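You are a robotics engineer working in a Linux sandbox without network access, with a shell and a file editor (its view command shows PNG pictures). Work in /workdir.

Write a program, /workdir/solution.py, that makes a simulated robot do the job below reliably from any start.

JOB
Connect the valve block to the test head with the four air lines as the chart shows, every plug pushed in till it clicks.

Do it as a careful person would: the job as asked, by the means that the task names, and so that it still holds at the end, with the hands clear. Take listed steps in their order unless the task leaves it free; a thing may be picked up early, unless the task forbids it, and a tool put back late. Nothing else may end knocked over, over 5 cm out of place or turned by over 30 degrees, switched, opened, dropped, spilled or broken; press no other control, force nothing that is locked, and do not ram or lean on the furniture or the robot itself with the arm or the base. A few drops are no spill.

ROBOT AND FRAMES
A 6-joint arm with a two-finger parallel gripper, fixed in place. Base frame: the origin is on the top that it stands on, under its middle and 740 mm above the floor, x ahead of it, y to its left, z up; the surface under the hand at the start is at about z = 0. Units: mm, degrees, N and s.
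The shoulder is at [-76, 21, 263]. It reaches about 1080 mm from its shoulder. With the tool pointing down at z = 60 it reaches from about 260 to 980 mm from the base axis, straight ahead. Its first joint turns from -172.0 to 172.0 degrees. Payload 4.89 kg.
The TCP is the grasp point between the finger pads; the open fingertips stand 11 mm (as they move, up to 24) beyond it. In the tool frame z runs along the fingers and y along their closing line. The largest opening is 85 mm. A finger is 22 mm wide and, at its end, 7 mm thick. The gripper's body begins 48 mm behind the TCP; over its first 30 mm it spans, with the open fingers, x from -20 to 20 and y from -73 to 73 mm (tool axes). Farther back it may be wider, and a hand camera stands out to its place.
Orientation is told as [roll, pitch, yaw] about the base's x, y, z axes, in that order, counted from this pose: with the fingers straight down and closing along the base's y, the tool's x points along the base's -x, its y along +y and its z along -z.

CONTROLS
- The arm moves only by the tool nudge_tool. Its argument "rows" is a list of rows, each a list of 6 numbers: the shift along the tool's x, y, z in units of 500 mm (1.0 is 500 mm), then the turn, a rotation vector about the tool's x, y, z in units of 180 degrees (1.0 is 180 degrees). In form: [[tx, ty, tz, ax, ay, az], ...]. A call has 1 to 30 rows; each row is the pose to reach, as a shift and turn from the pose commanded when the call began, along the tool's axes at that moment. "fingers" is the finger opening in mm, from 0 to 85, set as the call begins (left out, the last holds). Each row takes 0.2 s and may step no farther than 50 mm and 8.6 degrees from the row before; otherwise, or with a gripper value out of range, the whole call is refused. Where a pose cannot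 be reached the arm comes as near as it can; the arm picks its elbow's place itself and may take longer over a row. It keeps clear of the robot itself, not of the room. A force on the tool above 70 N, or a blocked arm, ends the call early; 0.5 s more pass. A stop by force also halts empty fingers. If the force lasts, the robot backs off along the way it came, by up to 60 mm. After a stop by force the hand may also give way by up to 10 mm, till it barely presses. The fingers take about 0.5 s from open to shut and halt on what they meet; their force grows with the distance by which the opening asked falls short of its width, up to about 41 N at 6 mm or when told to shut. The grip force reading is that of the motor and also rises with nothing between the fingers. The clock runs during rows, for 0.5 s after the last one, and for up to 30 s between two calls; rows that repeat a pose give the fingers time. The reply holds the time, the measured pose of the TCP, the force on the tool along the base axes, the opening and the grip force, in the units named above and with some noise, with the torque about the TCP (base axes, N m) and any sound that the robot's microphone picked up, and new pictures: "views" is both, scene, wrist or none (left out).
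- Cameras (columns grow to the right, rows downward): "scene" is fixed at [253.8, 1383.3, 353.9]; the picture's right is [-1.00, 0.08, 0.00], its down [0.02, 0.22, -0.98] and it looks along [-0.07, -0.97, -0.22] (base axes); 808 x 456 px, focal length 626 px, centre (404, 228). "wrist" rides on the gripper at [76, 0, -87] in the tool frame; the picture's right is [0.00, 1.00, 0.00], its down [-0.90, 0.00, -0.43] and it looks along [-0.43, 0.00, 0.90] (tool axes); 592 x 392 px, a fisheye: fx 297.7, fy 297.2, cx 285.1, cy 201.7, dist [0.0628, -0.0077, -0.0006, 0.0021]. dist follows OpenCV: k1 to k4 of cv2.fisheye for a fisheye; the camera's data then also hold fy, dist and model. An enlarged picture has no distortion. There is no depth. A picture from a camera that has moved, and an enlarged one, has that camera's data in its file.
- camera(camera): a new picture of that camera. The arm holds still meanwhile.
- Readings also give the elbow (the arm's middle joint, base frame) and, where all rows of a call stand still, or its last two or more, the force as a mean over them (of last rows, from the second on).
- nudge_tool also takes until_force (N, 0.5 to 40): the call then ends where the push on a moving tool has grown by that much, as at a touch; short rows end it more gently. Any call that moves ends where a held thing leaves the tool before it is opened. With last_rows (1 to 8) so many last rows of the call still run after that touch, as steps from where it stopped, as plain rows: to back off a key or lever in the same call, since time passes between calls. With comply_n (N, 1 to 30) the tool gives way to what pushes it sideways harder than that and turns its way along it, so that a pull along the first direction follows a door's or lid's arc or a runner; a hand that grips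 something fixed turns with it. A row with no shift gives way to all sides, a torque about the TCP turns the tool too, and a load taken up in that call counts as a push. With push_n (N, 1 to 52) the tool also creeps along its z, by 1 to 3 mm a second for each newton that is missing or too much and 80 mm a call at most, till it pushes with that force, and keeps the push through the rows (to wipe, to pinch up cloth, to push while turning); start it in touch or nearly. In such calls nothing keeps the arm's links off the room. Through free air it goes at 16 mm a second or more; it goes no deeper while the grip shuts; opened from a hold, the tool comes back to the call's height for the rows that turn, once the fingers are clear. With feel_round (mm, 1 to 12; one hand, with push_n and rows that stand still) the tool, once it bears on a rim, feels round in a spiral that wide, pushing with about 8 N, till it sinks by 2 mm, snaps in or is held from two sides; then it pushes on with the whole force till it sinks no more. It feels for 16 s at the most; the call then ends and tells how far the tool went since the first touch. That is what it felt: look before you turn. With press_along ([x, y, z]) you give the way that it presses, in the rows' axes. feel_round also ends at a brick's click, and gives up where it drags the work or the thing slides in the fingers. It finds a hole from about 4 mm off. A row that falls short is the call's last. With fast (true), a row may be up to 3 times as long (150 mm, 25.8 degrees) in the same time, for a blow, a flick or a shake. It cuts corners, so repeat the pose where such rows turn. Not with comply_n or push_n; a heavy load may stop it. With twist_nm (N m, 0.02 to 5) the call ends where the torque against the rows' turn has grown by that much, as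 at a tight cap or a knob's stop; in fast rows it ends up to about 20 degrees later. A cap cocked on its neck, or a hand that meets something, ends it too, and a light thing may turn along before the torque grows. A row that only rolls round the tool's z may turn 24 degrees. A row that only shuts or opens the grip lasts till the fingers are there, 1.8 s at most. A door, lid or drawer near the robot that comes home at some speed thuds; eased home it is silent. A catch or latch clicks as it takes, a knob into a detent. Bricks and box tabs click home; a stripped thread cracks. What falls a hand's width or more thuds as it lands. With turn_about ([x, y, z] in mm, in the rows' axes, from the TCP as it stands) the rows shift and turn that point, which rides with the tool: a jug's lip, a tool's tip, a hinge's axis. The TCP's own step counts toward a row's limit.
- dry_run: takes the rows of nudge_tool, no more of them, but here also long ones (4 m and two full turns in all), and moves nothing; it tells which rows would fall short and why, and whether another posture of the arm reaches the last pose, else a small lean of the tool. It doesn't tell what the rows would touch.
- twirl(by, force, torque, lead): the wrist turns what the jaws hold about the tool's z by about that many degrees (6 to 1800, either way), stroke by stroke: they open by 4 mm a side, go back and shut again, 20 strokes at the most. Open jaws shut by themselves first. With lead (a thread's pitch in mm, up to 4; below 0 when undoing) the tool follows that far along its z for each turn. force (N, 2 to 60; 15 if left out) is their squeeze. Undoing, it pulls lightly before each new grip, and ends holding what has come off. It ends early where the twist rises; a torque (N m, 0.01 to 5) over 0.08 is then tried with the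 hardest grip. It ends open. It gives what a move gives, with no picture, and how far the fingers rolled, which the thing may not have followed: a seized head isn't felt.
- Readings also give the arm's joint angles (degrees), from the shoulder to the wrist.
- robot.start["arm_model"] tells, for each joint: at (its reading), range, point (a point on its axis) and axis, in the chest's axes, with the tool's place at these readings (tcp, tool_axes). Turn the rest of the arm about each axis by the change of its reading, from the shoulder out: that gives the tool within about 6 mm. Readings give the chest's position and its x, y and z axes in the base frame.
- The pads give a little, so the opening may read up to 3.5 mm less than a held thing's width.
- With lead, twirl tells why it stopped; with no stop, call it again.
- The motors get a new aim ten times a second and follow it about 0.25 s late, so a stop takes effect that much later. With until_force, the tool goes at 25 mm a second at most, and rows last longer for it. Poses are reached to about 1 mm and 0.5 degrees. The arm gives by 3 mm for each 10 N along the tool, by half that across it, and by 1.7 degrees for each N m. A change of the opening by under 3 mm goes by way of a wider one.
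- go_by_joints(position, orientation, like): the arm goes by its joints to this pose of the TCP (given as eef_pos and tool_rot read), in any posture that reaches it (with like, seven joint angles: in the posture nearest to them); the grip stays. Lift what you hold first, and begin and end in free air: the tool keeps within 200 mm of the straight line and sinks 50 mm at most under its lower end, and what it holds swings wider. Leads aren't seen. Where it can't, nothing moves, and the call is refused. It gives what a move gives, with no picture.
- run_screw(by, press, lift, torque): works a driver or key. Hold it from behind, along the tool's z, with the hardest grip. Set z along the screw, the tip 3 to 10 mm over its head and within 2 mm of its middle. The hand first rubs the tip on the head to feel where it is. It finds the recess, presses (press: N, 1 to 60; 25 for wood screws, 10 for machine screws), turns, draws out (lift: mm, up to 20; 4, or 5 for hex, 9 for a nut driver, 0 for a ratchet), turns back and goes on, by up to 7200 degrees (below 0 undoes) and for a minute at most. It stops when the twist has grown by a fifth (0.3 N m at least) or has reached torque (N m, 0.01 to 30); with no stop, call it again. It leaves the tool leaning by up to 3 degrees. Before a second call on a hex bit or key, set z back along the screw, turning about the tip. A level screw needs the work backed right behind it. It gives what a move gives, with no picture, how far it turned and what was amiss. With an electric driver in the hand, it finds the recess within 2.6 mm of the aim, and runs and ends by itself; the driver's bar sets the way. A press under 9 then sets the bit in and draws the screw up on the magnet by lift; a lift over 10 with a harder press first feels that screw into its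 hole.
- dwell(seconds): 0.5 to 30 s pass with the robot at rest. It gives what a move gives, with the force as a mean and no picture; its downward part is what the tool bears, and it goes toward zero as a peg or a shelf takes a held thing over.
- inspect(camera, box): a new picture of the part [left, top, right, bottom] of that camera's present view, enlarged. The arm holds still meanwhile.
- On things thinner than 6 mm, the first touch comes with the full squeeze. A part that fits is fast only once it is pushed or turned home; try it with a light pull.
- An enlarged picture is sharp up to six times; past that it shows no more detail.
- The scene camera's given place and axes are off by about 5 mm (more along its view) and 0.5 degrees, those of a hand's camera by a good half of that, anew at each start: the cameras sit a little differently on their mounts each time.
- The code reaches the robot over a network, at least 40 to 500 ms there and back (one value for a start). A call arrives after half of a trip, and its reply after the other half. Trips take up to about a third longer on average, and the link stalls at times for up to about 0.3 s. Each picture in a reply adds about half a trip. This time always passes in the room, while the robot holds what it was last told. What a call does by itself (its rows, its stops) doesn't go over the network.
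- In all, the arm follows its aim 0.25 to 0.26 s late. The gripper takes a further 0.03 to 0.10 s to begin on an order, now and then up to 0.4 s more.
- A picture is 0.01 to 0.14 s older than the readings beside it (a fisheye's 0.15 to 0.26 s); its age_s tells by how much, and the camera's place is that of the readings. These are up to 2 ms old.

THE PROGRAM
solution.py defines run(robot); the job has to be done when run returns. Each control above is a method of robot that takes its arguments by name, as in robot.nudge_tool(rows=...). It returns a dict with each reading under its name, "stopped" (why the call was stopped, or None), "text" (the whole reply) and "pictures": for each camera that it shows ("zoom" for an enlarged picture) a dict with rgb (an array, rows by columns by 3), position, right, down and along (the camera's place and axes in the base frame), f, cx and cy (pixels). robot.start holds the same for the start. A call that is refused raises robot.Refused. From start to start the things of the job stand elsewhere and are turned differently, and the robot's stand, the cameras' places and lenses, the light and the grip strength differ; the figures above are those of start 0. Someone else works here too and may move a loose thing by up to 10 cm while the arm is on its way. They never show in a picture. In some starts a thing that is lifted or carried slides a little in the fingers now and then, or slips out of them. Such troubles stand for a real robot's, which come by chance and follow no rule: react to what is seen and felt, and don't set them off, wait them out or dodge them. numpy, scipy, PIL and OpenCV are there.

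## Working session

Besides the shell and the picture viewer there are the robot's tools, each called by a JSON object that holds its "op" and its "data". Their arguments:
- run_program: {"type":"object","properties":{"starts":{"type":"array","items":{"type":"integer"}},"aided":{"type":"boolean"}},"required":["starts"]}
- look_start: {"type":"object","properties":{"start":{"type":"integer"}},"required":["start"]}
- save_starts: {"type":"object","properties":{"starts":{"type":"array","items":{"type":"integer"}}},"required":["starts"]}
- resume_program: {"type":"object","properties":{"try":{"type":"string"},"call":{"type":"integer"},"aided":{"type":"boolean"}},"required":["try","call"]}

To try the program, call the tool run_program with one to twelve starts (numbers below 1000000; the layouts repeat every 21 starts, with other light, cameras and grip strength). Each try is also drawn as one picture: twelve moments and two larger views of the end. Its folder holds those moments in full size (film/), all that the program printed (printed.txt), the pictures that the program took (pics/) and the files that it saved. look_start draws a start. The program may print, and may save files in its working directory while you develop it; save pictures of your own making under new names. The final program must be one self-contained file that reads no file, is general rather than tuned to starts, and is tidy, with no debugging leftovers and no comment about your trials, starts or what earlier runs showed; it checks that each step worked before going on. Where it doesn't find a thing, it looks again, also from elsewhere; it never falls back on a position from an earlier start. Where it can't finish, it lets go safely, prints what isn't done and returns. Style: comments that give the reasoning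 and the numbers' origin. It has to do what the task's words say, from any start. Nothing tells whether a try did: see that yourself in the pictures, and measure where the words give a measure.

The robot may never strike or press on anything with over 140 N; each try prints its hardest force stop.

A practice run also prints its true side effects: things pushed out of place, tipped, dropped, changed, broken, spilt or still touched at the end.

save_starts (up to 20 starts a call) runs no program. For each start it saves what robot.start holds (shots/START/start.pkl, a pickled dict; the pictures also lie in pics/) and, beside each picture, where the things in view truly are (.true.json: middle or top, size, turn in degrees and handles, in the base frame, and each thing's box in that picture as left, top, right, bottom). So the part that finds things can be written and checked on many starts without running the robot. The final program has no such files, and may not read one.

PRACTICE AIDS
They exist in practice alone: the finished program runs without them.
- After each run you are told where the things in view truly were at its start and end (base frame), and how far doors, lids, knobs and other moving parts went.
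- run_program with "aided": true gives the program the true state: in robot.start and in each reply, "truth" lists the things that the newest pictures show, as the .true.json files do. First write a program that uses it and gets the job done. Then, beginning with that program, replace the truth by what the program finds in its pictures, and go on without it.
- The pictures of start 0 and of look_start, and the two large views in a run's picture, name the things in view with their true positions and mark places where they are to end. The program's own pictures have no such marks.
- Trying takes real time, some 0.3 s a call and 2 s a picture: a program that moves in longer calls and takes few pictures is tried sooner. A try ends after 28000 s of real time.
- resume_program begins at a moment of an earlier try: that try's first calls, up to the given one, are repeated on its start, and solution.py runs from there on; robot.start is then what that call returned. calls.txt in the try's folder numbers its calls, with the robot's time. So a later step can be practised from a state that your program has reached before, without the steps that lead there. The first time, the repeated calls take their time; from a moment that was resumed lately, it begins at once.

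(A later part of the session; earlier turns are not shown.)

View /workdir/dev/a.png

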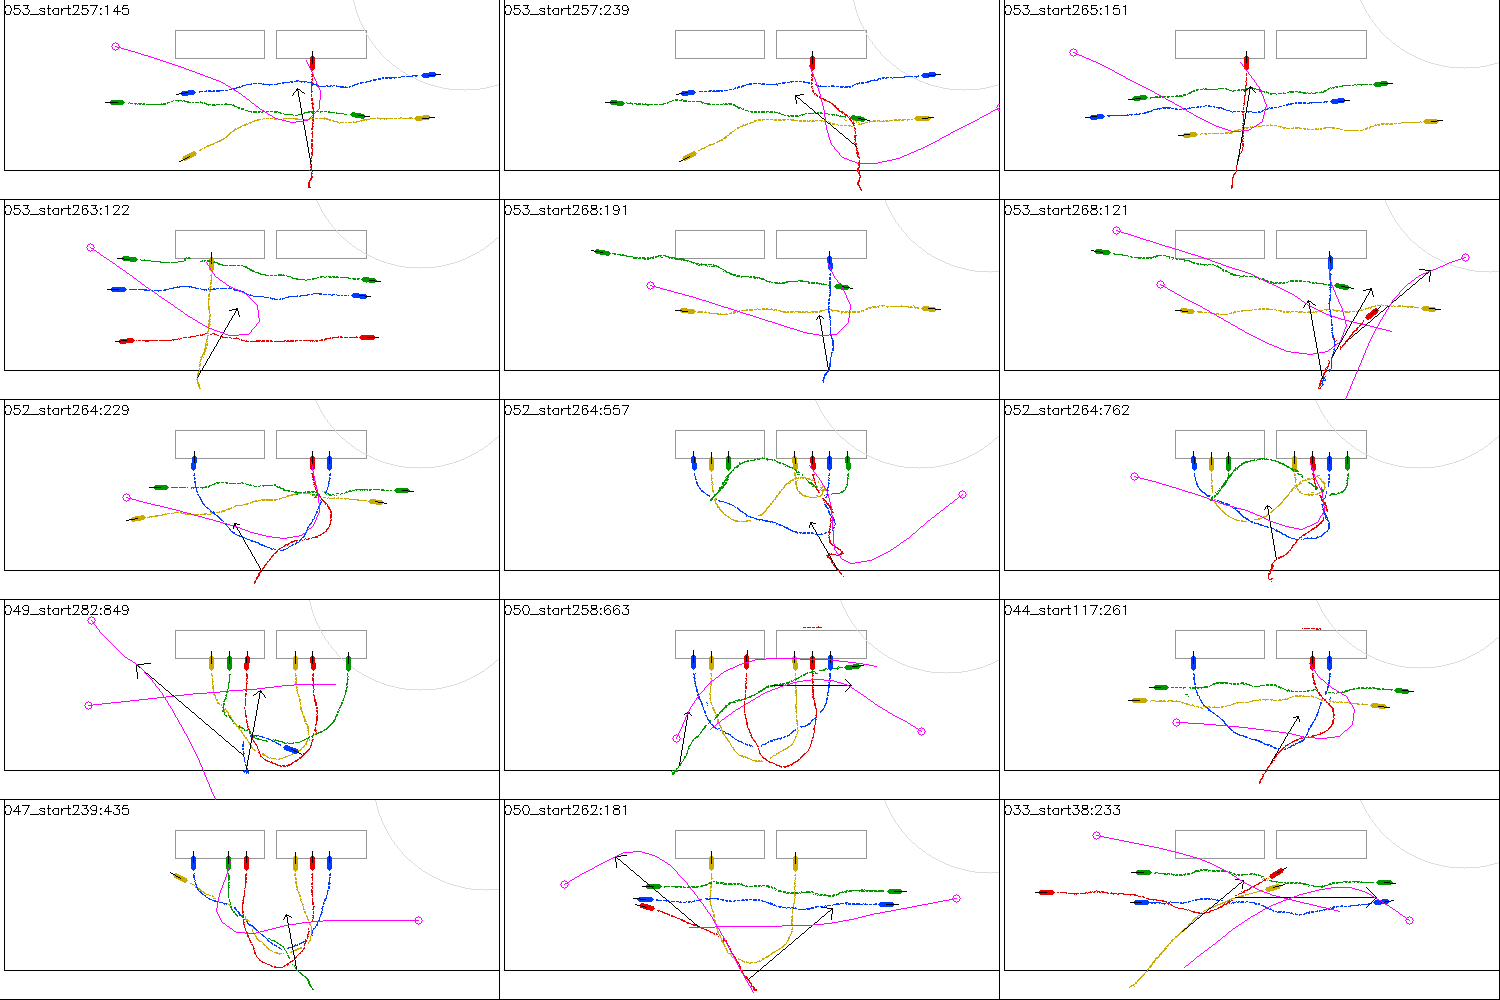

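```bash
cd /workdir; wc -l src/*.py; cat dev/x_hang.py; ls runs | tail -5
```

```text
   415 src/p1_base.py
   153 src/p2_room.py
   233 src/p3_bench.py
   106 src/p4_chart.py
   310 src/p5_lines.py
   443 src/p6_grips.py
   444 src/p7_job.py
  2104 total


# test: throw the loose end of a tied line off the front edge, count the tows of its rescue
_work, _connect = Job.work, Job.connect
RESULTS = []


def throw(self, task):
    arm = self.arm
    pick = self.rough_pick(task)
    if pick is None:
        return False
    tow = Tow(task.plug, PLUG_WIDTH, self.balls_round(task), 60, None, 0)
    for pick in self.planner.tow_picks(tow, -1.5):
        px = task.course[-1][0]
        for gx, gy in ((px - 40, -480), (px + 40, -470), (px - 100, -450), (px, -420)):
            goal = Plug(np.array([gx, gy, 50.0]), direction(-90))
            spin = wrap(-90 - heading_of(task.plug.axis))
            path = self.planner.carry(pick, task.line.colour, holding(goal, pick.grip), spin, 70)
            if path:
                pick.path = path
                if self.grip([pick], PLUG_WIDTH):
                    arm.follow(pick.path, step=25.0)
                    self.let_go(60)
                    return True
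                return False
    return False


def work(self):
    throws = 0
    for _ in range(45):
        if len(self.seated) == 8:
            break
        self.survey()
        tasks = self.tasks()
        tied = [t for t in tasks if t.tied]
        if tied and len(self.seated) in WHEN and self.thrown.get(len(self.seated), 0) < TIMES and self.rough_pick(tied[0]):
            self.thrown[len(self.seated)] = self.thrown.get(len(self.seated), 0) + 1
            task = tied[0]
            if not throw(self, task):
                continue
            n = 0
            while n < 4:
                self.survey()
                task = self.tasks_of(self.lines[task.line.colour])[0]
                if self.rough_pick(task):
                    break
                n += 1
                hang = round(task.course[:, 2].min())
                r = self.tow(task)
                self.efforts[task.port] += 1
                RESULTS.append(f"{hang}{'' if r else '!'}")
            RESULTS.append(f"<{task.line.colour[0]}{task.port} of {len(self.seated)}: {'ok' if n < 4 else 'FAIL'}>")
            self.efforts[task.port], self.towed[task.port] = 0, []
            if n >= 4:
                break
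            continue
        if len(self.seated) >= max(WHEN) and self.thrown.get(max(WHEN), 0) >= TIMES:
            break
        for task in tasks:
            done = self.connect(task)
            if done is None:
                done = self.tow(task)
            self.efforts[task.port] += 1
            if done is not None:
                break
    _print(*RESULTS)


Job.work, Job.thrown, Job.report = work, {}, lambda self: None
WHEN, TIMES = (1, 3, 7), 1
052_start387
053_start257
053_start263
053_start265
053_start268
```

```bash
cd /workdir; cat src/p6*.py
```

```text
# ---------------------------------------------------------------- where to grip

# Depths of a stem's tip in its port: lined up in front of it, and pushed home.
LINED_UP, HOME = -22.0, STEM_END - BODY_HALF
CARRY_HEIGHT = 75.0  # of a carried plug: over the lines that are plugged in
PLUG_WIDTH, HOSE_WIDTH, RELEASE = 2 * BODY_RADIUS, 2 * HOSE_RADIUS, 26.0


def at_depth(port, depth, lift=0.0, roll=0.0):
    """A plug in line with the port, its tip this far inside it."""
    return Plug(PORTS[port] + (depth - STEM_END) * Y + lift * Z, Y, roll=roll)


def in_mouth(plug, port):
    """Whether the plug's stem sticks in this port, home or not."""
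    off = plug.middle + STEM_END * plug.axis - PORTS[port]
    return norm(off[::2]) < 10 and off[1] > -2 and plug.axis[1] > 0.8


def hold(reverse, lean, depth=6.0, front=BODY_HALF - 3.0):
    """The hand's pose in the frame of a plug.

    The fingers lean toward the stem, which keeps the hand off the blocks.  Their
    lowest corner is `depth` under the axis (1 mm over the table) and their foremost
    one `front` ahead of the middle (3 mm off the block, once the plug is home).  With
    `reverse` the camera is over the stem rather than the hose; that takes a half turn
    off the last joint."""
    sin, cos = np.sin(np.radians(lean)), np.cos(np.radians(lean))
    p = np.array([front - TIP * sin - HALF_PAD * cos, 0, TIP * cos + HALF_PAD * abs(sin) - depth])
    return p, hand(180, -lean) if reverse else hand(0, lean)


def holding(plug, grip):
    frame = plug.frame
    return plug.middle + frame @ grip[0], frame @ grip[1]


def backed_off(pose, by):
    return pose[0] - by * pose[1][:, 2], pose[1]


def raised(pose, by):
    return pose[0] + by * Z, pose[1]


def finger_room(pose, balls, width):
    """The best (room, opening, sideways shift) for putting the fingers round a thing of
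    this width among these balls.  What lies between the fingers would be gripped too."""
    p, R = pose
    local = (balls[:, :3] - p) @ R
    near = norm(local[:, :2]) < np.maximum(50, 45 - local[:, 2])
    choices = []
    for play, shift in ((6, 0), (4, 0), (4, 2), (4, -2), (2.5, 0), (2.5, 1), (2.5, -1)):
        opening = width + 2 * play
        boxes = hand_boxes(opening)
        boxes[:6:2, 2] = -opening / 2
        room = np.min(box_distance(local[near] - shift * Y, boxes) - balls[near, 3], initial=12.0)
        choices.append((min(room, 2.0) + 0.25 * (play - abs(shift)), room, opening, shift))
    return max(choices)[1:]


def flat(points):
    """Places on the table as complex numbers; what hangs off its front is folded out."""
    return points[..., 0] + 1j * (points[..., 1] + np.minimum(points[..., 2], 0))


def coil(course):
    """By how many degrees a line turns to the left in all; 0 if it is less than a U."""
    headings = np.degrees(np.unwrap(np.angle(np.diff(flat(course[::5])))))
    total = headings[-1] - headings[0]
    return total * (abs(total) > 130)


def against_blocks(points, before):
    """How deep places on the table (complex) have got into the blocks since they were at
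    `before`, and the way out.  What was deep inside already lies on top of a block."""
    ways = np.array([-1, 1, -1j, 1j])
    sides = BLOCKS[[2, 6], :4] * (-1, 1, -1, 1) + HOSE_RADIUS
    out, earlier = ((p[..., None, None] * ways.conj()).real - sides for p in (points, before))
    side = earlier.argmax(-1)
    depth = -np.take_along_axis(out, side[..., None], -1)[..., 0] * ((out.max(-1) < 0) & (earlier.max(-1) > -15))
    return depth.sum(-1), (ways[side] * (depth > 0)).sum(-1)


def dragged(course, held, shifts, spins, tied, rest=0, aloft=False):
    """How a line moves if it is gripped at course[held] and shifted (complex) and turned,
    step by step, and then left to itself for `rest` steps.  `shifts` and `spins` have a
    row for each step and a column for each move to be tried; the result has 15 points
    along the line for each of these.  With `aloft` its first end is in the air on the way.

    The hose is a springy rod that rubs on the table, except near the fingers, which lift
    it.  As measured on moved lines, its stiffness outweighs that friction over 140 mm,
    and slight bends stay.  It slides along the blocks.  Each step is the least sum of
    bending and rubbing, found by reweighted least squares; it is good to about 15 mm."""
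    n, moves = 15, shifts.shape[1]
    at, link = np.linspace(0, len(course) - 1, n), LINE_LENGTH / (n - 1)
    start, pivot = np.interp(at, np.arange(len(course)), flat(course)), flat(course[held])
    lengths, pinned = np.abs(np.diff(start)), np.argsort(np.abs(at - held))[:2]
    # The unknowns are the first point's x and y and the links' headings.
    x = np.tile([start[0].real, start[0].imag, *np.unwrap(np.angle(np.diff(start)))], (moves, 1))
    bend = np.diff(np.eye(n + 1)[2:], axis=0)
    spring = 140.0 ** 3 / link ** 2 * bend.T @ bend
    weight = np.array([2.5] + [1] * (n - 2) + [2.5])  # plugs are heavier than hose
    points, slid, bent = np.tile(start, (moves, 1)), np.full((moves, n), 8.0), np.full((moves, n - 2), 0.05)
    history = []
    for step in range(len(shifts) + rest):
        aims, fixed, rubbing, before = points.copy(), np.zeros(n, bool), weight, x
        fixed[-2:] = tied
        if step < len(shifts):
            fixed[pinned] = True
            aims[:, pinned] = (pivot + shifts[step, :, None]
                               + np.outer(np.exp(1j * np.radians(spins[step])), start[pinned] - pivot))
            rubbing = weight * np.where((np.abs(at - held) < 14) | (aloft & (at < held)), 0.02, 1)
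        for _ in range(3):
            links = lengths * np.exp(1j * x[:, 2:])
            slopes = np.concatenate([np.broadcast_to([1, 1j], (moves, n, 2)),
                                     1j * links[:, None] * np.tri(n, n - 1, -1)], 2)
            weighed = slopes.conj().swapaxes(1, 2) * np.where(fixed, 30.0, rubbing / slid)[:, None]
            sticking = (bend.T * (9000 / link / bent)[:, None]) @ bend
            depth, way = against_blocks(points, aims)
            outward = (way.conj()[..., None] * slopes).real.swapaxes(1, 2)
            pull = ((weighed @ (aims - points)[..., None]).real - spring @ x[..., None]
                    - sticking @ (x - before)[..., None] + 5 * outward @ depth[..., None])
            stiffness = (weighed @ slopes).real + spring + sticking + 5 * outward @ outward.swapaxes(1, 2)
            x = x + np.linalg.solve(stiffness, pull)[..., 0]
            points = np.cumsum(np.column_stack([x[:, :2] @ (1, 1j), lengths * np.exp(1j * x[:, 2:])]), 1)
            slid, bent = np.maximum(np.abs(points - aims), 0.7), np.maximum(np.abs((x - before) @ bend.T), 0.01)
        history.append(points)
    history = np.array(history)
    return np.stack([history.real, history.imag, np.full(history.shape, BODY_RADIUS)], -1)


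def front_of(points, xs):
    """At each of these x, the y of the foremost of these points near it; inf where there is none."""
    points = points.reshape(-1, 3)
    return np.where(np.abs(xs[:, None] - points[:, 0]) < 22, points[:, 1], np.inf).min(1)


@dataclasses.dataclass
class Task:
    """One end of a line and the port that it has to go into."""
    line: Line
    port: int
    plug: Plug  # None if it isn't seen
    course: np.ndarray  # of the line, from this end
    tied: bool  # whether the other end is plugged in
    towed: list = ()  # where the plug lay before each earlier tow

    def spin(self, axis):
        """The turn that lines up a plug with this axis.  Where it is nearly a half turn,
        it goes the way that leaves the line as a plain U."""
        usual = -30 if self.port < 4 else 30
        return usual + wrap(90 - heading_of(axis) - usual)

    def shut_in(self):
        """Whether this end lies on the blocks, behind them, or so close in front of them that
        plugs in the ports would cover it."""
        return -45 < self.course[0, 0] < 395 and self.course[0, 1] > -50

    def hanging(self):
        """Whether this end hangs down off the table."""
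        return self.course[0, 2] < -30

    def slack(self, held, places):
        """How much of the hose is to spare if course[held] is taken to these places.  It
        can bend from 25 mm behind the middle of the plug that is home."""
        if not self.tied:
            return np.full(np.shape(places)[:-1], np.inf)
        return LINE_LENGTH - 10 * held - 25 - norm(places - self.course[-1] + 25 * Y)

    def swing_height(self, held, goals):
        """How high over these goals course[held] is carried, so that a hanging end comes up:
        held level, it droops by some two thirds of its length."""
        heights = np.arange(40, max(6.5 * held, 60) + 1, 10)
        return 30 + 10 * np.maximum((self.slack(held, goals[:, None] + heights[:, None] * Z) > 20).sum(1), 1)

    def slipping(self):
        """Whether the line hangs off the table with nothing but friction to hold it."""
        return not self.tied and self.course[:, 2].min() < -20

    def wound(self):
        """Whether the line is loose and bent to a U.  It springs open at a touch then."""
        return not self.tied and coil(self.course) != 0

    def outcome(self):
        """The shapes that the line takes on its way into the port."""
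        shift = flat(at_depth(self.port, HOME).middle) - flat(self.course[0])
        spin = self.spin(self.course[0] - self.course[3] if self.plug is None else self.plug.axis)
        t = np.linspace(0, 1, 8)[1:]  # it is carried to 42 mm short of home, and goes in from there
        shifts, spins = np.append(t * (shift - 42j), [shift - 20j, shift]), np.append(t, [1, 1]) * spin
        return dragged(self.course, 0, shifts[:, None], spins[:, None], self.tied)[:, 0]


@dataclasses.dataclass
class Tow:
    """A way to bring a plug into the open."""
    thing: Plug  # what is gripped: a piece of hose, or the plug itself
    width: float
    balls: np.ndarray  # what lies round it
    lift: float
    slack: callable  # of the line with this thing at given places
    height: float  # over the place where it is put down
    shift: np.ndarray = None
    spin: float = 0.0
    score: float = 0.0  # 40 at best
    partial: bool = False  # whether a second tow will be needed
    after: np.ndarray = None  # the line's shape


@dataclasses.dataclass
class Pick:
    """A way to pick something up and take it somewhere."""
    grip: tuple  # the hand's pose in the frame of what it holds
    pose: tuple  # of the hand, as it grips
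    opening: float
    room: float  # between the fingers and other lines
    path: list = None  # of the hand from there on


class Planner:
    def __init__(self, room):
        self.room, self.arm = room, room.arm
        self.grips = [self.grips_for(port) for port in range(8)]

    def fits(self, port, grip, roll):
        """Whether hand and wrist stay clear of the blocks on the way into this port, even
        if a plug that slides in the fingers lets them go 4 mm too far."""
        p, R = holding(at_depth(port, HOME, roll=roll), grip)
        body = hand_points(RELEASE)[hand_points(RELEASE)[:, 2] < -15]
        return (self.room.clearance(p, R, RELEASE) > 1 and self.room.distance(p + 4 * Y + body @ R.T).min() > 5
                and self.room.clearance(*backed_off((p, R), 45), RELEASE) > 5
                and all(self.room.clearance(*holding(at_depth(port, -30, lift, roll), grip), 14) > 5
                        for lift in (0, CARRY_HEIGHT - PORT_Z)))

    def grips_for(self, port):
        """(grip, roll) for this port, the most upright first: of either kind, the most
        upright one that fits and one that leans 10 degrees more."""
        found = []
        for reverse, lean, roll in sorted(itertools.product((False, True), range(18, 43, 4), (0, 12, -12, 24, -24)),
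                                          key=lambda c: 6 * c[0] + c[1] + 0.5 * abs(c[2])):
            leans = [other for kind, other, _ in found if kind == reverse]
            wanted = not leans or (len(leans) == 1 and lean >= leans[0] + 10)
            if wanted and self.fits(port, hold(reverse, lean), roll):
                found.append((reverse, lean, roll))
        return [(hold(reverse, lean), roll) for reverse, lean, roll in found]

    def reach(self, thing, grip, balls, width, least):
        """The pick of a plug or a piece of hose with this grip; None if the hand can't get
        there, or if the fingers would have less than `least` room."""
        pose = holding(thing, grip)
        if self.arm.solve(*pose) is None:
            return None
        room, opening, shift = finger_room(pose, balls, width)
        over = over_table(*pose, 14)
        if room < least or over < -1.5:
            return None
        pose = raised((pose[0] + shift * pose[1][:, 1], pose[1]), max(0.5 - over, 0))
        if any(self.room.clearance(*at, opening) < 1.5 for at in (pose, backed_off(pose, 20), backed_off(pose, 45))):
            return None
        return Pick(grip, pose, opening, room)

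    def turnable(self, pick, end, spin):
        """Whether the joints let the hand go from the pick to the pose `end`, turning by `spin`."""
        return self.arm.joints_allow([pick.pose] + self.arm.route(raised(pick.pose, 25), end, 0, 0, spin))

    def carry(self, pick, colour, end, spin, lift, slack=None):
        """The path that lifts what was picked and takes it to the hand's pose `end`.  `slack`
        tells how much hose is to spare with it at given places; the path doesn't pull on that."""
        p, R = pick.grip
        load = (np.array([[STEM_END, 0, 0], [0, 0, -BODY_RADIUS], [0, 0, 0]]) - p) @ R
        for up in (raised(pick.pose, lift), raised(pick.pose, 25), backed_off(pick.pose, 35)):
            if min(self.room.clearance(*pose, 14) for pose in spaced([pick.pose, up], 12.0, 8.0)[1:]) < 4:
                continue
            for path in self.room.ways(up, end, 14, spin, (colour, load)):
                spare = [0] if slack is None else slack(np.array([p + R @ load[2] for p, R in [pick.pose, up] + path]))
                if min(spare) > min(spare[0], 5) - 5:
                    return [up] + path
        return None

    def to_port(self, task, plug, balls, least, with_path=True):
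        """The ways to pick this plug up and line it up with its port."""
        port, spin = task.port, task.spin(plug.axis)
        for grip, roll in self.grips[port]:
            lined_up = holding(at_depth(port, LINED_UP, roll=roll), grip)
            if in_mouth(plug, port):
                pick = self.reach(dataclasses.replace(plug, roll=roll), grip, balls, PLUG_WIDTH, least - 2)
                if pick is not None:
                    yield dataclasses.replace(pick, path=[(pick.pose[0] - 16 * Y, pick.pose[1]), lined_up])
                continue
            pick = self.reach(plug, grip, balls, PLUG_WIDTH, least)
            over = holding(at_depth(port, -30, CARRY_HEIGHT - PORT_Z, roll), grip)
            if pick is None or not self.turnable(pick, over, spin):
                continue
            if with_path:
                pick.path = self.carry(pick, task.line.colour, over, spin, max(CARRY_HEIGHT - plug.middle[2], 35))
                if pick.path is None:
                    continue
                pick.path += [raised(lined_up, 12), lined_up]
            yield pick

    def tow_picks(self, tow, least):
        """The ways to grip what is to be towed.  A plug in a crowd can also be held by either
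        end of its body, or by its upper half: then the fingers stay over the hoses beside it."""
        upright, is_plug = -pitch_of(tow.thing.axis), tow.width == PLUG_WIDTH
        depth = 6.0 if is_plug or tow.thing.middle[2] > 18 else 3.0
        choices = [(lean, depth, 8 * np.sin(np.radians(lean)), least)
                   for lean in dict.fromkeys((round(upright / 2), round(upright), 22, -22))]
        if is_plug:
            choices += [(0, 6.0, ahead, least) for ahead in (9, -9, 16, -16)]
            choices += [(0, 1.0, ahead, least - 2) for ahead in (0, 12, -12)]
        for (lean, depth, ahead, least), reverse in itertools.product(choices, (False, True)):
            grip = hold(reverse, lean, depth, HALF_PAD + ahead)
            pick = self.reach(tow.thing, grip, tow.balls, tow.width, least)
            if pick is not None:
                yield pick

    def to_drop(self, tow, picks, colour, with_path=True):
        """Those of the picks with which the thing can be put down again, just over other lines."""
        place, heading = (tow.thing.middle + tow.shift) * (1, 1, 0), heading_of(tow.thing.axis) + tow.spin
        goal = Plug(place + 19 * Z, direction(heading))
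        for pick in picks:
            down = holding(goal, pick.grip)
            over = raised(down, tow.height)
            if (self.room.clearance(*down, RELEASE) < 8 or finger_room(down, self.room.balls(but=colour), 14)[0] < 0
                    or not self.turnable(pick, over, tow.spin)):
                continue
            path = self.carry(pick, colour, over, tow.spin, tow.lift, tow.slack) if with_path else []
            if path is not None:
                yield dataclasses.replace(pick, path=path + [down])

    def openness(self, places, others=()):
        """How far plugs at these places are from the nearest thing that hinders a grip:
        the hand's half width from the blocks, the table's edges, the ends of the arm's
        reach, other lines.  More than 40 mm is of no further use."""
        x, y = places[..., 0], places[..., 1]
        radius = norm((places - self.arm.from_base(self.arm.kinematics.shoulder))[..., :2])
        d = [self.room.distance(places + 90 * Z) - 55, self.room.distance(places + 150 * Z) - 55,
             self.room.distance(places) - 25, from_edge(places) - 10,
             0.3 * np.abs(x - 175) - y - 40, radius - 290, 900 - radius]
        if len(others):
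            d.append(cKDTree(others[:, :2]).query(places[..., :2])[0])
        return np.minimum(np.min(d, 0), 40)

    def tow_spots(self, task, least):
        """(place along the course, tow, picks) for the three spots nearest to the plug
        where the line can be gripped, and for the farthest one."""
        line, course, spots = task.line, task.course, []
        others, whole = self.room.balls(but=line.colour), line.balls()
        for k in (0, *range(5, 45, 2)) if task.tied else (0, *range(5, 52, 2), len(course) - 1):
            if 0 < k < len(course) - 1:
                thing, width = line.piece(course[k]), HOSE_WIDTH
                own = whole[norm(whole[:, :3] - course[k - 4:k + 5, None]).min(0) > 9]
            else:
                thing = next((plug for plug in line.plugs if norm(plug.middle - course[k]) < 1), None)
                width, own = PLUG_WIDTH, line.balls(but=thing)
            if thing is None or abs(pitch_of(thing.axis)) > 60 or (spots and k < spots[-1][0] + 4):
                continue
            # An end that lies over the blocks or hangs off the table needs more lift.
            top = course[:k + 1 if task.tied else None, 2]
            lift = max(35 if top.min() > -5 else 100, top.max() + 30 - thing.middle[2])
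            slack = functools.partial(task.slack, k)
            tow = Tow(thing, width, np.concatenate([others, own]), lift, slack, max(22, 0.6 * lift))
            picks = list(self.tow_picks(tow, least))
            if picks:
                spots.append((k, tow, picks))
        return spots[:3] + spots[3:][-1:]

    def tow_gain(self, task, tow, after, others):
        """The worth of each of these shapes that a tow may leave the line in."""
        if task.wound() and tow.width == PLUG_WIDTH:  # it is enough to draw its ends apart
            span = np.minimum(norm(after[:, -1] - after[:, 0]), 0.8 * LINE_LENGTH)
            return 0.5 * (span - norm(task.course[-1] - task.course[0]))
        # A free plug is best; a free piece of hose near it at least allows a better tow.
        return (self.openness(after, others) - np.append(0, 30 + 4 * np.arange(14))).max(1)

    def tow_risk(self, task, held, goals, shapes, others):
        """What may go wrong as task.course[held] is taken to each of the goals, in the
        units of `tow_gain`; `shapes` are the line's on the way."""
        course, after = task.course, shapes[-1]
        # A line that falls off the table is lost.  The farther a part moves, the less
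        # certain is where it ends.
        edge = from_edge(shapes[-3:]).min(0) - 10 - 0.25 * np.abs(flat(after) - flat(shapes[0]))
        risk = 0.2 * np.maximum(25 - edge, 0).sum(1)
        inside = self.room.distance(shapes[::2, :, :-2]) < -2  # a hose that is bent round a block may snag
        risk += 10 * (inside.any(0) & ~inside[0]).sum(1)
        if course[0, 1] < 0:  # a stem that is driven against a block's face sticks there
            tips = shapes[:, :, 0] + STEM_END * unit(shapes[:, :, 0] - shapes[:, :, 1])
            risk += 2 * np.maximum(-self.room.distance(tips + 10 * Z) - 5, 0).max(0)
        if not task.tied:  # the other plug has to be gripped too
            risk += 0.4 * np.maximum(self.openness(course[-1]) - self.openness(after[:, -1]), 0)
        if task.hanging():  # what is still below the edge when the hand is highest stays there
            raised_by = np.hypot(task.swing_height(held, goals), goals[:, 1] - TABLE_FRONT)
            risk += np.maximum(8.5 * held - raised_by, 0)
        elif held > 8 and len(others):
            # A plug that trails over the table catches on hoses.
            risk += 3 * (cKDTree(others[:, :2]).query(shapes[1:, :, 0, :2])[0] < 15).sum(0)
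            # A hose that is pushed along buckles if another one lies on it.
            if cKDTree(others[:, :3]).query(course[:held] + HOSE_WIDTH * Z)[0].min() < 4:
                risk += 0.4 * np.maximum((after[:, 0] - course[0]) @ unit(course[0] - course[3]), 0)
            # A plug that tows haven't moved is held by other hoses: it has to be drawn out along its own.
            futile = sum(norm(place - course[0]) < 30 for place in task.towed)
            drawn = norm(goals - course[held - 8]) - 80
            risk += futile * 0.25 * np.clip(150 - drawn, 0, 150)
        return risk

    def tows(self, task, least, price):
        """(tow, pick) for moves that promise to leave the plug where it can be picked, the
        best first.  price(shapes) is taken off the score of a move with these shapes."""
        course, colour = task.course, task.line.colour
        others = self.room.balls(but=colour)
        turns = (0, -30, 30, -60, 60) + (-90, 90, -120, 120) * bool(task.hanging())
        moves = np.array([(length, heading, spin) for length in (0, 45, 80, 125, 180, 250, 320)
                          for heading in range(0, 360, 20 if length else 360) for spin in turns][1:])
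        options = []
        for k, tow, picks in self.tow_spots(task, least):
            shifts = np.array([length * direction(heading) for length, heading, _ in moves])
            goals = (tow.thing.middle + shifts) * (1, 1, 0) + BODY_RADIUS * Z
            foremost = np.clip(course[k, 1], TABLE_FRONT + 30, TABLE_FRONT + 70)
            fine = (self.openness(goals) > -10) & (goals[:, 1] > foremost)
            if task.tied:  # the plug and the bend behind it take up some of the length
                fine &= norm(goals - course[-1] + 50 * Y) < LINE_LENGTH - 10 * k - 85
            if not fine.any():
                continue
            shifts, spins, goals = shifts[fine], moves[fine, 2], goals[fine]
            heights = task.swing_height(k, goals) if task.hanging() else np.full(len(goals), tow.height)
            t = np.linspace(0, 1, 8)[1:, None]
            shapes = dragged(course, k, t * (shifts @ (1, 1j, 0)), t * spins, task.tied, 2, task.hanging())
            score = self.tow_gain(task, tow, shapes[-1], others) - self.tow_risk(task, k, goals, shapes, others)
            score -= 0.4 * k + 0.05 * norm(shifts) + 0.1 * np.abs(spins)  # small moves from near by are surer
            options += [(dataclasses.replace(tow, shift=shifts[j], spin=spins[j], score=score[j] - price(shapes[:, j]),
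                                             height=heights[j], after=shapes[-1, j]), picks)
                        for j in np.argsort(-score)[:25]]
        while options:
            tow, picks = options.pop(np.argmax([option[0].score for option in options]))
            plug = Plug(tow.after[0], unit(tow.after[0] - tow.after[1]))
            if tow.partial or task.wound() or any(self.to_port(task, plug, others, 1.0, False)):
                for pick in itertools.islice(self.to_drop(tow, picks, colour, False), 1):
                    yield tow, pick
            else:  # a second tow will be needed, and the same one again if the plug has hardly moved
                penalty = 25 + max(40 - norm(plug.middle - course[0]), 0)
                options.append((dataclasses.replace(tow, score=tow.score - penalty, partial=True), picks))
```

```bash
cd /workdir; cat src/p7*.py
```

```text
# ---------------------------------------------------------------- the job

PORT_NAMES = ([f"valve port {k}" for k in range(1, 5)]
              + [f"the head's {place} port" for place in ("first", "second", "third", "fourth")])
# Camera places and aims that show the bench in front of the blocks and behind them,
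# and others for a line that those don't show.
SURVEY = (((-40, -250, 380), (-40, -100, 0)), ((150, 20, 400), (150, -10, 0)), ((340, -250, 380), (340, -100, 0)))
FARTHER = (((400, -420, 330), (480, -200, 0)), ((100, -400, 330), (100, -250, 0)),
           ((-200, -300, 330), (-280, -150, 0)), ((200, 170, 380), (200, 170, 0)))
# A port draws in a stem that is up to 1.6 mm off.  The fingers centre a plug sideways,
# so after a miss its height is the first thing to doubt.  Offsets (x, z) to try:
SEARCH = ((0, 0), (0, -2.2), (0, 2.2), (-2.2, 0), (2.2, 0), (0, -4.4), (0, 4.4),
          (-2, -2.2), (2, -2.2), (-2, 2.2), (2, 2.2))
MOST_STEPS = 60


class Job:
    def __init__(self, robot):
        self.arm = Arm(robot)
        self.room = Room(self.arm)
        self.planner = None
        self.wiring = {}  # colour: (valve port, head port)
        self.seated = set()  # ports whose plug has clicked and is still home
        self.lines = {}
        self.efforts = [0] * 8  # steps taken for each port
        self.misses = [0] * 8  # failed grips and pushes since its line was last moved
        self.towed = [[] for _ in range(8)]  # see Task
        self.idle = 0  # rounds in a row in which nothing could be gripped
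        self.random = np.random.default_rng(0)

    def prepare(self):
        self.arm.unfold()
        labels = measure_bench(self.arm, self.room, find_bench(self.arm, self.room))
        self.wiring = read_chart(self.arm, self.room, labels)
        self.planner = Planner(self.room)

    # ---- looking

    def sight(self, places, target, headings):
        view = self.room.look_from(places, target, headings)
        return [] if view is None else [Sight(view, self.room, self.arm.pose, 85)]

    def sights_of(self, target, headings):
        """Two views from near by, far enough apart to tell heights."""
        sights, ahead, side = [], direction(headings[0]), direction(headings[0] + 90)
        side = side * np.sign((self.arm.p - target) @ side + 1e-6)
        for sign in (1, -1):
            places = [target + height * (Z + sign * across * side - back * ahead) for height in (190, 260, 340)
                      for across, back in ((0.3, 0.15), (0.05, 0.15), (0.55, 0.15), (0.3, 0.6), (-0.2, 0.6))]
            for earlier in sights:
                places = [p for p in places if norm(unit(p - target) - unit(earlier.view.pos - target)) > 0.33]
            sights += self.sight(places, target, headings)
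        return sights

    def ends(self, line):
        """The line's known ends as (place, plug): those that are plugged in first, with no
        plug, then the loose plugs.  Failing these, the farthest point of its hose."""
        homes = [at_depth(port, HOME).middle for port in self.wiring[line.colour] if port in self.seated]
        plugs = [plug for plug in line.plugs if all(norm(plug.middle - home) > 20 for home in homes)]
        ends = [(home, None) for home in homes] + [(plug.middle, plug) for plug in plugs]
        return ends or [(line.points[norm(line.points - line.points.mean(0)).argmax()], None)]

    def survey(self):
        """Find all lines.  Where a plug is missing, look at the place where its hose ends."""
        sights = []
        for stations in (SURVEY[::1 if self.arm.p[0] < 150 else -1], FARTHER):
            for place, target in stations:
                place = place + self.random.uniform(-20, 20, 3)  # what one survey misses, the next may see
                sights += self.sight(self.room.around(place), target, (90, 270))
            self.note_lines([Line(sights, colour, self.room) for colour in COLOURS])
            if len(self.lines) == 4:
                break
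        for colour, line in list(self.lines.items()):
            ends = self.ends(line)
            if len(ends) == 1:
                end = line.course(ends[0][0])[-2]
                more = self.sights_of(np.append(end[:2], max(end[2], 0)), (90, 270, 180, 0))
                self.note_lines([Line(sights + more, colour, self.room)])

    def note_lines(self, lines):
        """A whole line has some 400 points; other colours that blend where they cross make up to 100."""
        self.lines.update({line.colour: line for line in lines})
        self.lines = {colour: line for colour, line in self.lines.items() if len(line.points) > 100}
        self.room.lines = {colour: line.balls() for colour, line in self.lines.items()}

    def look_closely(self, colour, thing, width, balls, heading):
        """A plug or a piece of hose measured from near by, and what lies round it; None if
        it isn't there any more."""
        sights = self.sights_of(thing.middle, (heading, heading + 40, heading - 40))
        if len(sights) < 2:
            return None
        close = {c: Line(sights, c, self.room, near=thing.middle) for c in COLOURS}
        if width == PLUG_WIDTH:
            found = next((plug for plug in close[colour].plugs if norm(plug.middle - thing.middle) < 15), None)
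        else:
            line = close.pop(colour)
            still_there = np.any(norm(line.points - thing.middle) < 4)
            found = line.piece(thing.middle) or (thing if still_there else None)
        if found is None:
            return None
        if width == HOSE_WIDTH:
            found.axis *= np.sign(found.axis @ thing.axis)
        # Two views can't tell the height of a hose that runs the way the camera has moved,
        # so what seems to be in the air counts only if the survey showed it too.
        near = np.concatenate([line.balls(but=found) for line in close.values()])
        near = near[(near[:, 2] < 15) | (cKDTree(balls[:, :3]).query(near[:, :3])[0] < 6)]
        # What the survey showed still counts, less its error of about 2 mm.
        return found, np.concatenate([balls - (0, 0, 0, 2), near])

    def check_ports(self):
        """Look at the plugs that have clicked, and strike off any that are no longer home."""
        self.arm.heard.clear()
        for block in (range(4), range(4, 8)):
            doubtful = self.seated.intersection(block)
            for headings in ((90, 60, 120), (140, 40, 180)):
                sights = self.sights_of(PORTS[block].mean(0) - 30 * Y, headings) if doubtful else []
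                for colour, ports in self.wiring.items():
                    for port in doubtful.intersection(ports):
                        home = at_depth(port, HOME)
                        plug = fit_plug(sights, colour, home.middle, home.axis)
                        seen = plug is not None and plug.misfit < 0.3
                        empty = any(ring_near(sight.view, PORTS[port], X) is not None for sight in sights)
                        # Pictures tell a plug's depth to about a mm; one that is loose stands 3 mm out or more.
                        if home.middle[1] - plug.middle[1] > 3 if seen else empty:
                            print(f"the {colour} plug has come out of {PORT_NAMES[port]}")
                            self.seated.remove(port)
                        if seen or empty:
                            doubtful.remove(port)

    # ---- choosing

    def balls_round(self, task):
        return np.concatenate([self.room.balls(but=task.line.colour), task.line.balls(but=task.plug)])

    def least_room(self, task):
        """Fingers that brush a hose push it aside.  After a miss they are given more room,
        and when nothing else can be done, less."""
        return -0.5 + 1.5 * min(self.misses[task.port], 2) - 2.0 * self.idle

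    def rough_pick(self, task):
        """A pick that looks possible in the survey's pictures, or None."""
        if task.plug is None or self.misses[task.port] >= 3:
            return None
        picks = self.planner.to_port(task, task.plug, self.balls_round(task), self.least_room(task) - 1, False)
        return next(picks, None)

    def loose_lines(self, but):
        return [line for colour, line in self.lines.items()
                if line is not but and not self.seated.issuperset(self.wiring[colour])]

    def jostling(self, task, shapes):
        """How much the other loose lines are upset if this one takes these shapes in turn."""
        harm = 0.0
        for other in self.loose_lines(but=task.line):
            # A line that lies in front is pushed toward the edge, unless this one rides over it.
            lying = other.points[other.points[:, 2] < 12]
            before, after = (front_of(points, lying[:, 0]) for points in (task.course, shapes))
            pushed = (lying[:, 1] < before + 3) & (before < np.inf) & (after - HOSE_WIDTH < lying[:, 1])
            push = 0.2 * (lying[pushed, 1] - after[pushed]) + 2 * np.maximum(TABLE_FRONT + 90 - after[pushed], 0)
            harm += push.max(initial=0) * (0.2 if task.line.lies_on(other) else 1)
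            # A line that lies on this one is dragged along.
            under = [norm(shapes[0] - place).argmin() for place in other.lies_on(task.line)]
            harm += 0.3 * norm(shapes[:, under] - shapes[0, under]).max(initial=0)
            # A plug under a hose can't be gripped.
            harm += sum(20 for plug in other.plugs if plug.middle[2] < 25 and norm(shapes[-1] - plug.middle).min() < 30)
        return harm

    def tows(self, task):
        """The ways to tow this end.  The more steps it has taken already, the more freely they are chosen."""
        freedom = 6.0 * max(self.efforts[task.port] - 1, 0)
        return self.planner.tows(task, self.least_room(task) + 0.5,
                                 lambda shapes: 0.5 * self.jostling(task, shapes) - freedom * self.random.random())

    def harm(self, task):
        """What doing this task and then the line's other end would make harder, in the units of `cost`."""
        shapes, harm = task.outcome(), 0.0
        if not task.tied:
            # A hose that is pushed along bows out, and the other end has to be gripped next.
            room = min(task.course[:, 1].min(), TABLE_FRONT + 50)
            harm += 4 * max(room - shapes[..., 1].min(), 0)
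            course = ndimage.zoom(shapes[-1, ::-1], (56 / 15, 1), order=1)
            harm += 0.8 * (40 - self.planner.openness(course[:1], self.room.balls(but=task.line.colour))[0])
            second = Task(task.line, sum(self.wiring[task.line.colour]) - task.port, None, course, True)
            shapes = np.concatenate([shapes, second.outcome()[:, ::-1]])
        return harm + self.jostling(task, shapes)

    def tasks_of(self, line):
        """The line's loose ends, each with its port.  The left end goes to the valve block;
        of a line that is bent to a U, the end that is on the left once the U faces the ports."""
        ports = [port for port in self.wiring[line.colour] if port not in self.seated]
        ends = self.ends(line)[:2]
        course = line.course(*(place for place, _ in ends))
        sides = [(ends[1][1] if len(ends) == 2 else None, course[::-1]), (ends[0][1], course)][:len(ports)]
        sides.sort(key=lambda side: (coil(side[1]) < 0, 2 * side[1][0, 0] - side[1][5, 0]))
        return [Task(line, port, *side, len(ports) == 1, self.towed[port]) for port, side in zip(ports, sides)]

    def cost(self, task):
        """The lower, the sooner.  A plug that needs a tow first costs about 50 more.

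        A line that is plugged in at both ends makes a U that reaches to the table's front
        edge and pushes loose lines off it.  So the lines are taken from the front to the
        back, each at both ends before the next, unless that does more harm.  Before that,
        plugs are brought out of places where they would be shut in, upper lines first.
        Most urgent is a line that could fall, by sliding or by springing open."""
        if task.slipping():
            cost = -500
        elif task.shut_in():
            under = any(other.lies_on(task.line) for other in self.loose_lines(but=task.line))
            cost = -400 if task.wound() else -190 if under else -240
        else:
            cost = self.harm(task) + 0.3 * np.median(task.course[:, 1]) - 40 * task.tied
        near_edge = np.clip(TABLE_FRONT + 70 - task.course[:, 1].min(), 0, 60)
        return cost - 1.5 * near_edge + 30 * self.efforts[task.port]

    def walled_in(self, task):
        """Whether this end of a loose line lies well beyond where the hand can get, as by the robot's foot."""
        if task.tied or self.efforts[task.port] >= 3 or self.planner.openness(task.course[0]) > -45:
            return False
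        return task.plug is None or not any(self.planner.to_port(task, task.plug, np.zeros((0, 4)), 0, False))

    def tasks(self):
        """What could be done next, the cheapest first."""
        tasks = [task for line in self.lines.values() for task in self.tasks_of(line)]
        costs, lowest, ready = {task.port: self.cost(task) for task in tasks}, np.inf, []
        # A tow adds to the cost, the more the poorer it is.  It takes long to plan,
        # so that is done only for tasks that could still come first.
        for task in sorted(tasks, key=lambda task: costs[task.port]):
            if self.rough_pick(task) is None:
                costs[task.port] += 40
                if costs[task.port] < lowest:
                    costs[task.port] += 2 * max(20 - next((tow.score for tow, _ in self.tows(task)), -100), 0)
            else:
                ready.append(task)
            lowest = min(lowest, costs[task.port])
        # A line that is plugged in can't be pulled along any more, so an end that is walled in comes out first.
        for task, end in itertools.product(ready, tasks):
            if end.line is task.line and self.walled_in(end):
                costs[end.port] = min(costs[end.port], costs[task.port] - 1)
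        self.dev_costs = [(costs[task.port], task) for task in tasks]  # DEV
        return sorted(tasks, key=lambda task: costs[task.port])

    # ---- handling

    def grip(self, picks, width):
        """Grip by the first of these picks that the arm can get to.  Returns the pick; False
        if the fingers don't get hold of a thing this wide; None if the arm gets to none."""
        arm = self.arm
        for pick in picks:
            way = self.room.way_to(backed_off(pick.pose, 35), pick.opening)
            if way is None or not arm.robot_allows(way + [pick.pose] + pick.path):
                continue
            if arm.follow(way, fingers=pick.opening) and arm.go(*backed_off(pick.pose, 17)):
                if arm.feel([pick.pose], 5, 5.0) and norm(arm.p - pick.pose[0]) > 2:  # off, with nothing in the way
                    arm.feel([pick.pose], 5, 5.0)
                if norm(arm.p - pick.pose[0]) < 2.5:
                    arm.go(fingers=0, hold=2)
                    if self.holds(width):
                        return pick
            self.let_go(pick.opening)
            return False
        return None

    def holds(self, width):
        return width - 3.5 < self.arm.gap < width + 1.5

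    def let_go(self, opening=RELEASE):
        self.arm.go(fingers=max(opening, self.arm.gap), hold=2)
        self.arm.go(*backed_off(self.arm.pose, 45))

    def tip_in_hand(self, colour, plug, port):
        """The place of the held plug's tip in the tool's axes, from a picture of it in front
        of its port; `plug` tells how it was gripped.  None if no plug of this colour is there."""
        arm = self.arm
        view = arm.look()
        held = Plug(arm.p + arm.R @ plug.middle, arm.R @ plug.axis)
        pixels = view.project([held.middle - 25 * Y, PORTS[port], held.middle + 12 * X, held.middle - 12 * X])
        seen = slip_seen(arm.view(arm.zoom("wrist", arm.picture, pixels, 12, 100)), colour, held)
        if seen is None:
            return None
        # The shaded edge reads 0.9 mm short, give or take 0.6.  A plug slides along its
        # axis (some 4 mm) more readily than it sits too high or low (1.5 mm).
        slip, across = seen[0] + 0.9, seen[1]
        share = across * (0, 4.0 ** 2, 1.5 ** 2)
        return plug.middle + STEM_END * plug.axis + (abs(slip) > 1.5) * slip * share / (share @ across) @ arm.R

    def push_in(self, port, tip, R):
        """Push the held plug into its port; True once it has clicked.  `tip` is its tip in
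        the tool's axes, R the hand's orientation."""
        arm = self.arm

        def place(depth):
            return PORTS[port] + aside + depth * Y - R @ tip

        def depth():
            return (arm.p + arm.R @ tip)[1]

        def push(force):
            """The arm gives by about 3 mm, so it aims that much beyond home."""
            arm.go(place(HOME + 4), R, step=1.0, until_force=force, hold=2)

        def clicked():
            return any("snap" in sound for sound in arm.heard[heard:])

        aside, heard = np.zeros(3), len(arm.heard)
        arm.go(place(-9), R)
        for x, z in SEARCH:
            aside = x * X + z * Z
            if not (arm.go(place(-3), R, step=10.0) and self.holds(PLUG_WIDTH)):
                break
            # The latch takes 9 to 13 N; over 20 N the plug slides in the fingers.
            for force in (13, 20, 20):
                before = depth()
                push(force)
                if clicked():
                    return True
                if depth() < 2 or (force == 20 and depth() < before + 1.5):
                    break
            # Nearly home but no click: it is held askew, or has slid back so that the fingers
            # meet the block first.  A new grip farther back mends both.
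            if depth() > 7:
                arm.go(arm.p - 1.0 * Y, R)
                arm.go(fingers=PLUG_WIDTH + 5, hold=2)
                arm.go(arm.p - 5 * Y, R)
                arm.go(fingers=0, hold=2)
                if self.holds(PLUG_WIDTH) and not clicked():
                    push(20)
                if clicked():
                    return True
                break
            arm.go(place(-5), R, step=5.0)
        arm.go(place(LINED_UP), R, step=10.0)
        return False

    def connect(self, task):
        """Pick the plug up and push it in; None if it turns out that it can't be gripped."""
        arm, colour, port = self.arm, task.line.colour, task.port
        pick = self.rough_pick(task)
        if pick is None:
            return None
        seen = self.look_closely(colour, task.plug, PLUG_WIDTH, self.balls_round(task), hand_angles(pick.pose[1])[0])
        pick = seen and self.grip(self.planner.to_port(task, *seen, self.least_room(task)), PLUG_WIDTH)
        if not pick:
            return None if seen and pick is None else False
        # The fingers centre the plug between them.
        plug = Plug((seen[0].middle - arm.p) @ arm.R * (1, 0, 1), unit(seen[0].axis @ arm.R * (1, 0, 1)))
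        if arm.follow(pick.path, step=20.0):
            tip = self.tip_in_hand(colour, plug, port)
            if tip is not None and self.push_in(port, tip, pick.path[-1][1]):
                self.seated.add(port)
                print(f"the {colour} plug has clicked into {PORT_NAMES[port]}")
            elif self.holds(PLUG_WIDTH):  # let go here, the hose would spring away
                arm.follow(pick.path[::-1] + [raised(pick.pose, 10)], step=20.0)
        self.let_go()
        return port in self.seated

    def tow(self, task):
        """Bring a plug into the open; None if no way is found."""
        colour, least, tried = task.line.colour, self.least_room(task), []
        for tow, pick in self.tows(task):
            # A much poorer tow may do harm; it waits till there is nothing else to do.
            if len(tried) >= 3 or (tried and tow.score < tried[0].score - 40 and not self.idle):
                break
            if any(tow.thing is other.thing for other in tried) or not any(self.planner.to_drop(tow, [pick], colour)):
                continue
            tried.append(tow)
            seen = self.look_closely(colour, tow.thing, tow.width, tow.balls, hand_angles(pick.pose[1])[0])
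            if seen is None:
                continue
            self.dev_tow(task, tow)  # DEV
            tow = dataclasses.replace(tow, thing=seen[0], balls=seen[1])
            pick = self.grip(self.planner.to_drop(tow, self.planner.tow_picks(tow, least), colour), tow.width)
            if pick:
                # Seated plugs come out at 9 N, so the tow ends where the hose snags.
                if not self.arm.feel(pick.path, 9, 20.0) and self.holds(tow.width):
                    self.arm.feel([raised(pick.pose, 12)], 9, 20.0)
                self.let_go(pick.opening)
                self.towed[task.port].append(task.course[0])
                print(f"the {colour} line has been moved to free its plug")
            if pick is not None:
                return bool(pick)
        return None

    def step(self):
        """Look, and work on the most pressing task that can be worked on; False if there is none."""
        self.survey()
        if any(len(self.ends(line)) > 2 for line in self.lines.values()):
            self.check_ports()
        for task in self.tasks():
            done = self.connect(task)
            if done is None:
                done = self.tow(task)
                if done:
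                    self.misses[task.port] = 0
            self.efforts[task.port] += 1
            self.misses[task.port] += done is False
            if done is not None:
                return True
        return False

    def work(self):
        for _ in range(MOST_STEPS):
            # A plug that comes out pops.
            if len(self.seated) == 8 or any("pop" in sound for sound in self.arm.heard):
                self.check_ports()
            if len(self.seated) == 8:
                return
            try:
                self.idle = 0 if self.step() else self.idle + 1
            except (self.arm.robot.Refused, ValueError, IndexError) as error:  # or pictures that make no sense
                print(f"a step has been given up: {error}")
                self.withdraw()
                self.idle += 1
            if self.idle >= 5:
                raise Trouble("no plug is left that can be seen and gripped")
        raise Trouble("too many steps have failed")

    def withdraw(self):
        """Let go of whatever is held, and leave the hand high over the bench."""
        if self.arm.gap < RELEASE:
            self.let_go()
        if self.arm.p[2] < 150:
            self.arm.go(self.arm.p + (150 - self.arm.p[2]) * Z)

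    def report(self):
        if not self.wiring:
            print("not done: no line is connected")
        for colour, ports in self.wiring.items():
            for port in set(ports) - self.seated:
                print(f"not done: the {colour} line isn't in {PORT_NAMES[port]}")
        if len(self.seated) == 8:
            print("all four lines are connected as the chart shows")


def run(robot):
    job = Job(robot)
    try:
        job.prepare()
        job.work()
    except (Trouble, robot.Refused) as trouble:
        print(f"stopped: {trouble}")
    job.withdraw()
    job.report()
```

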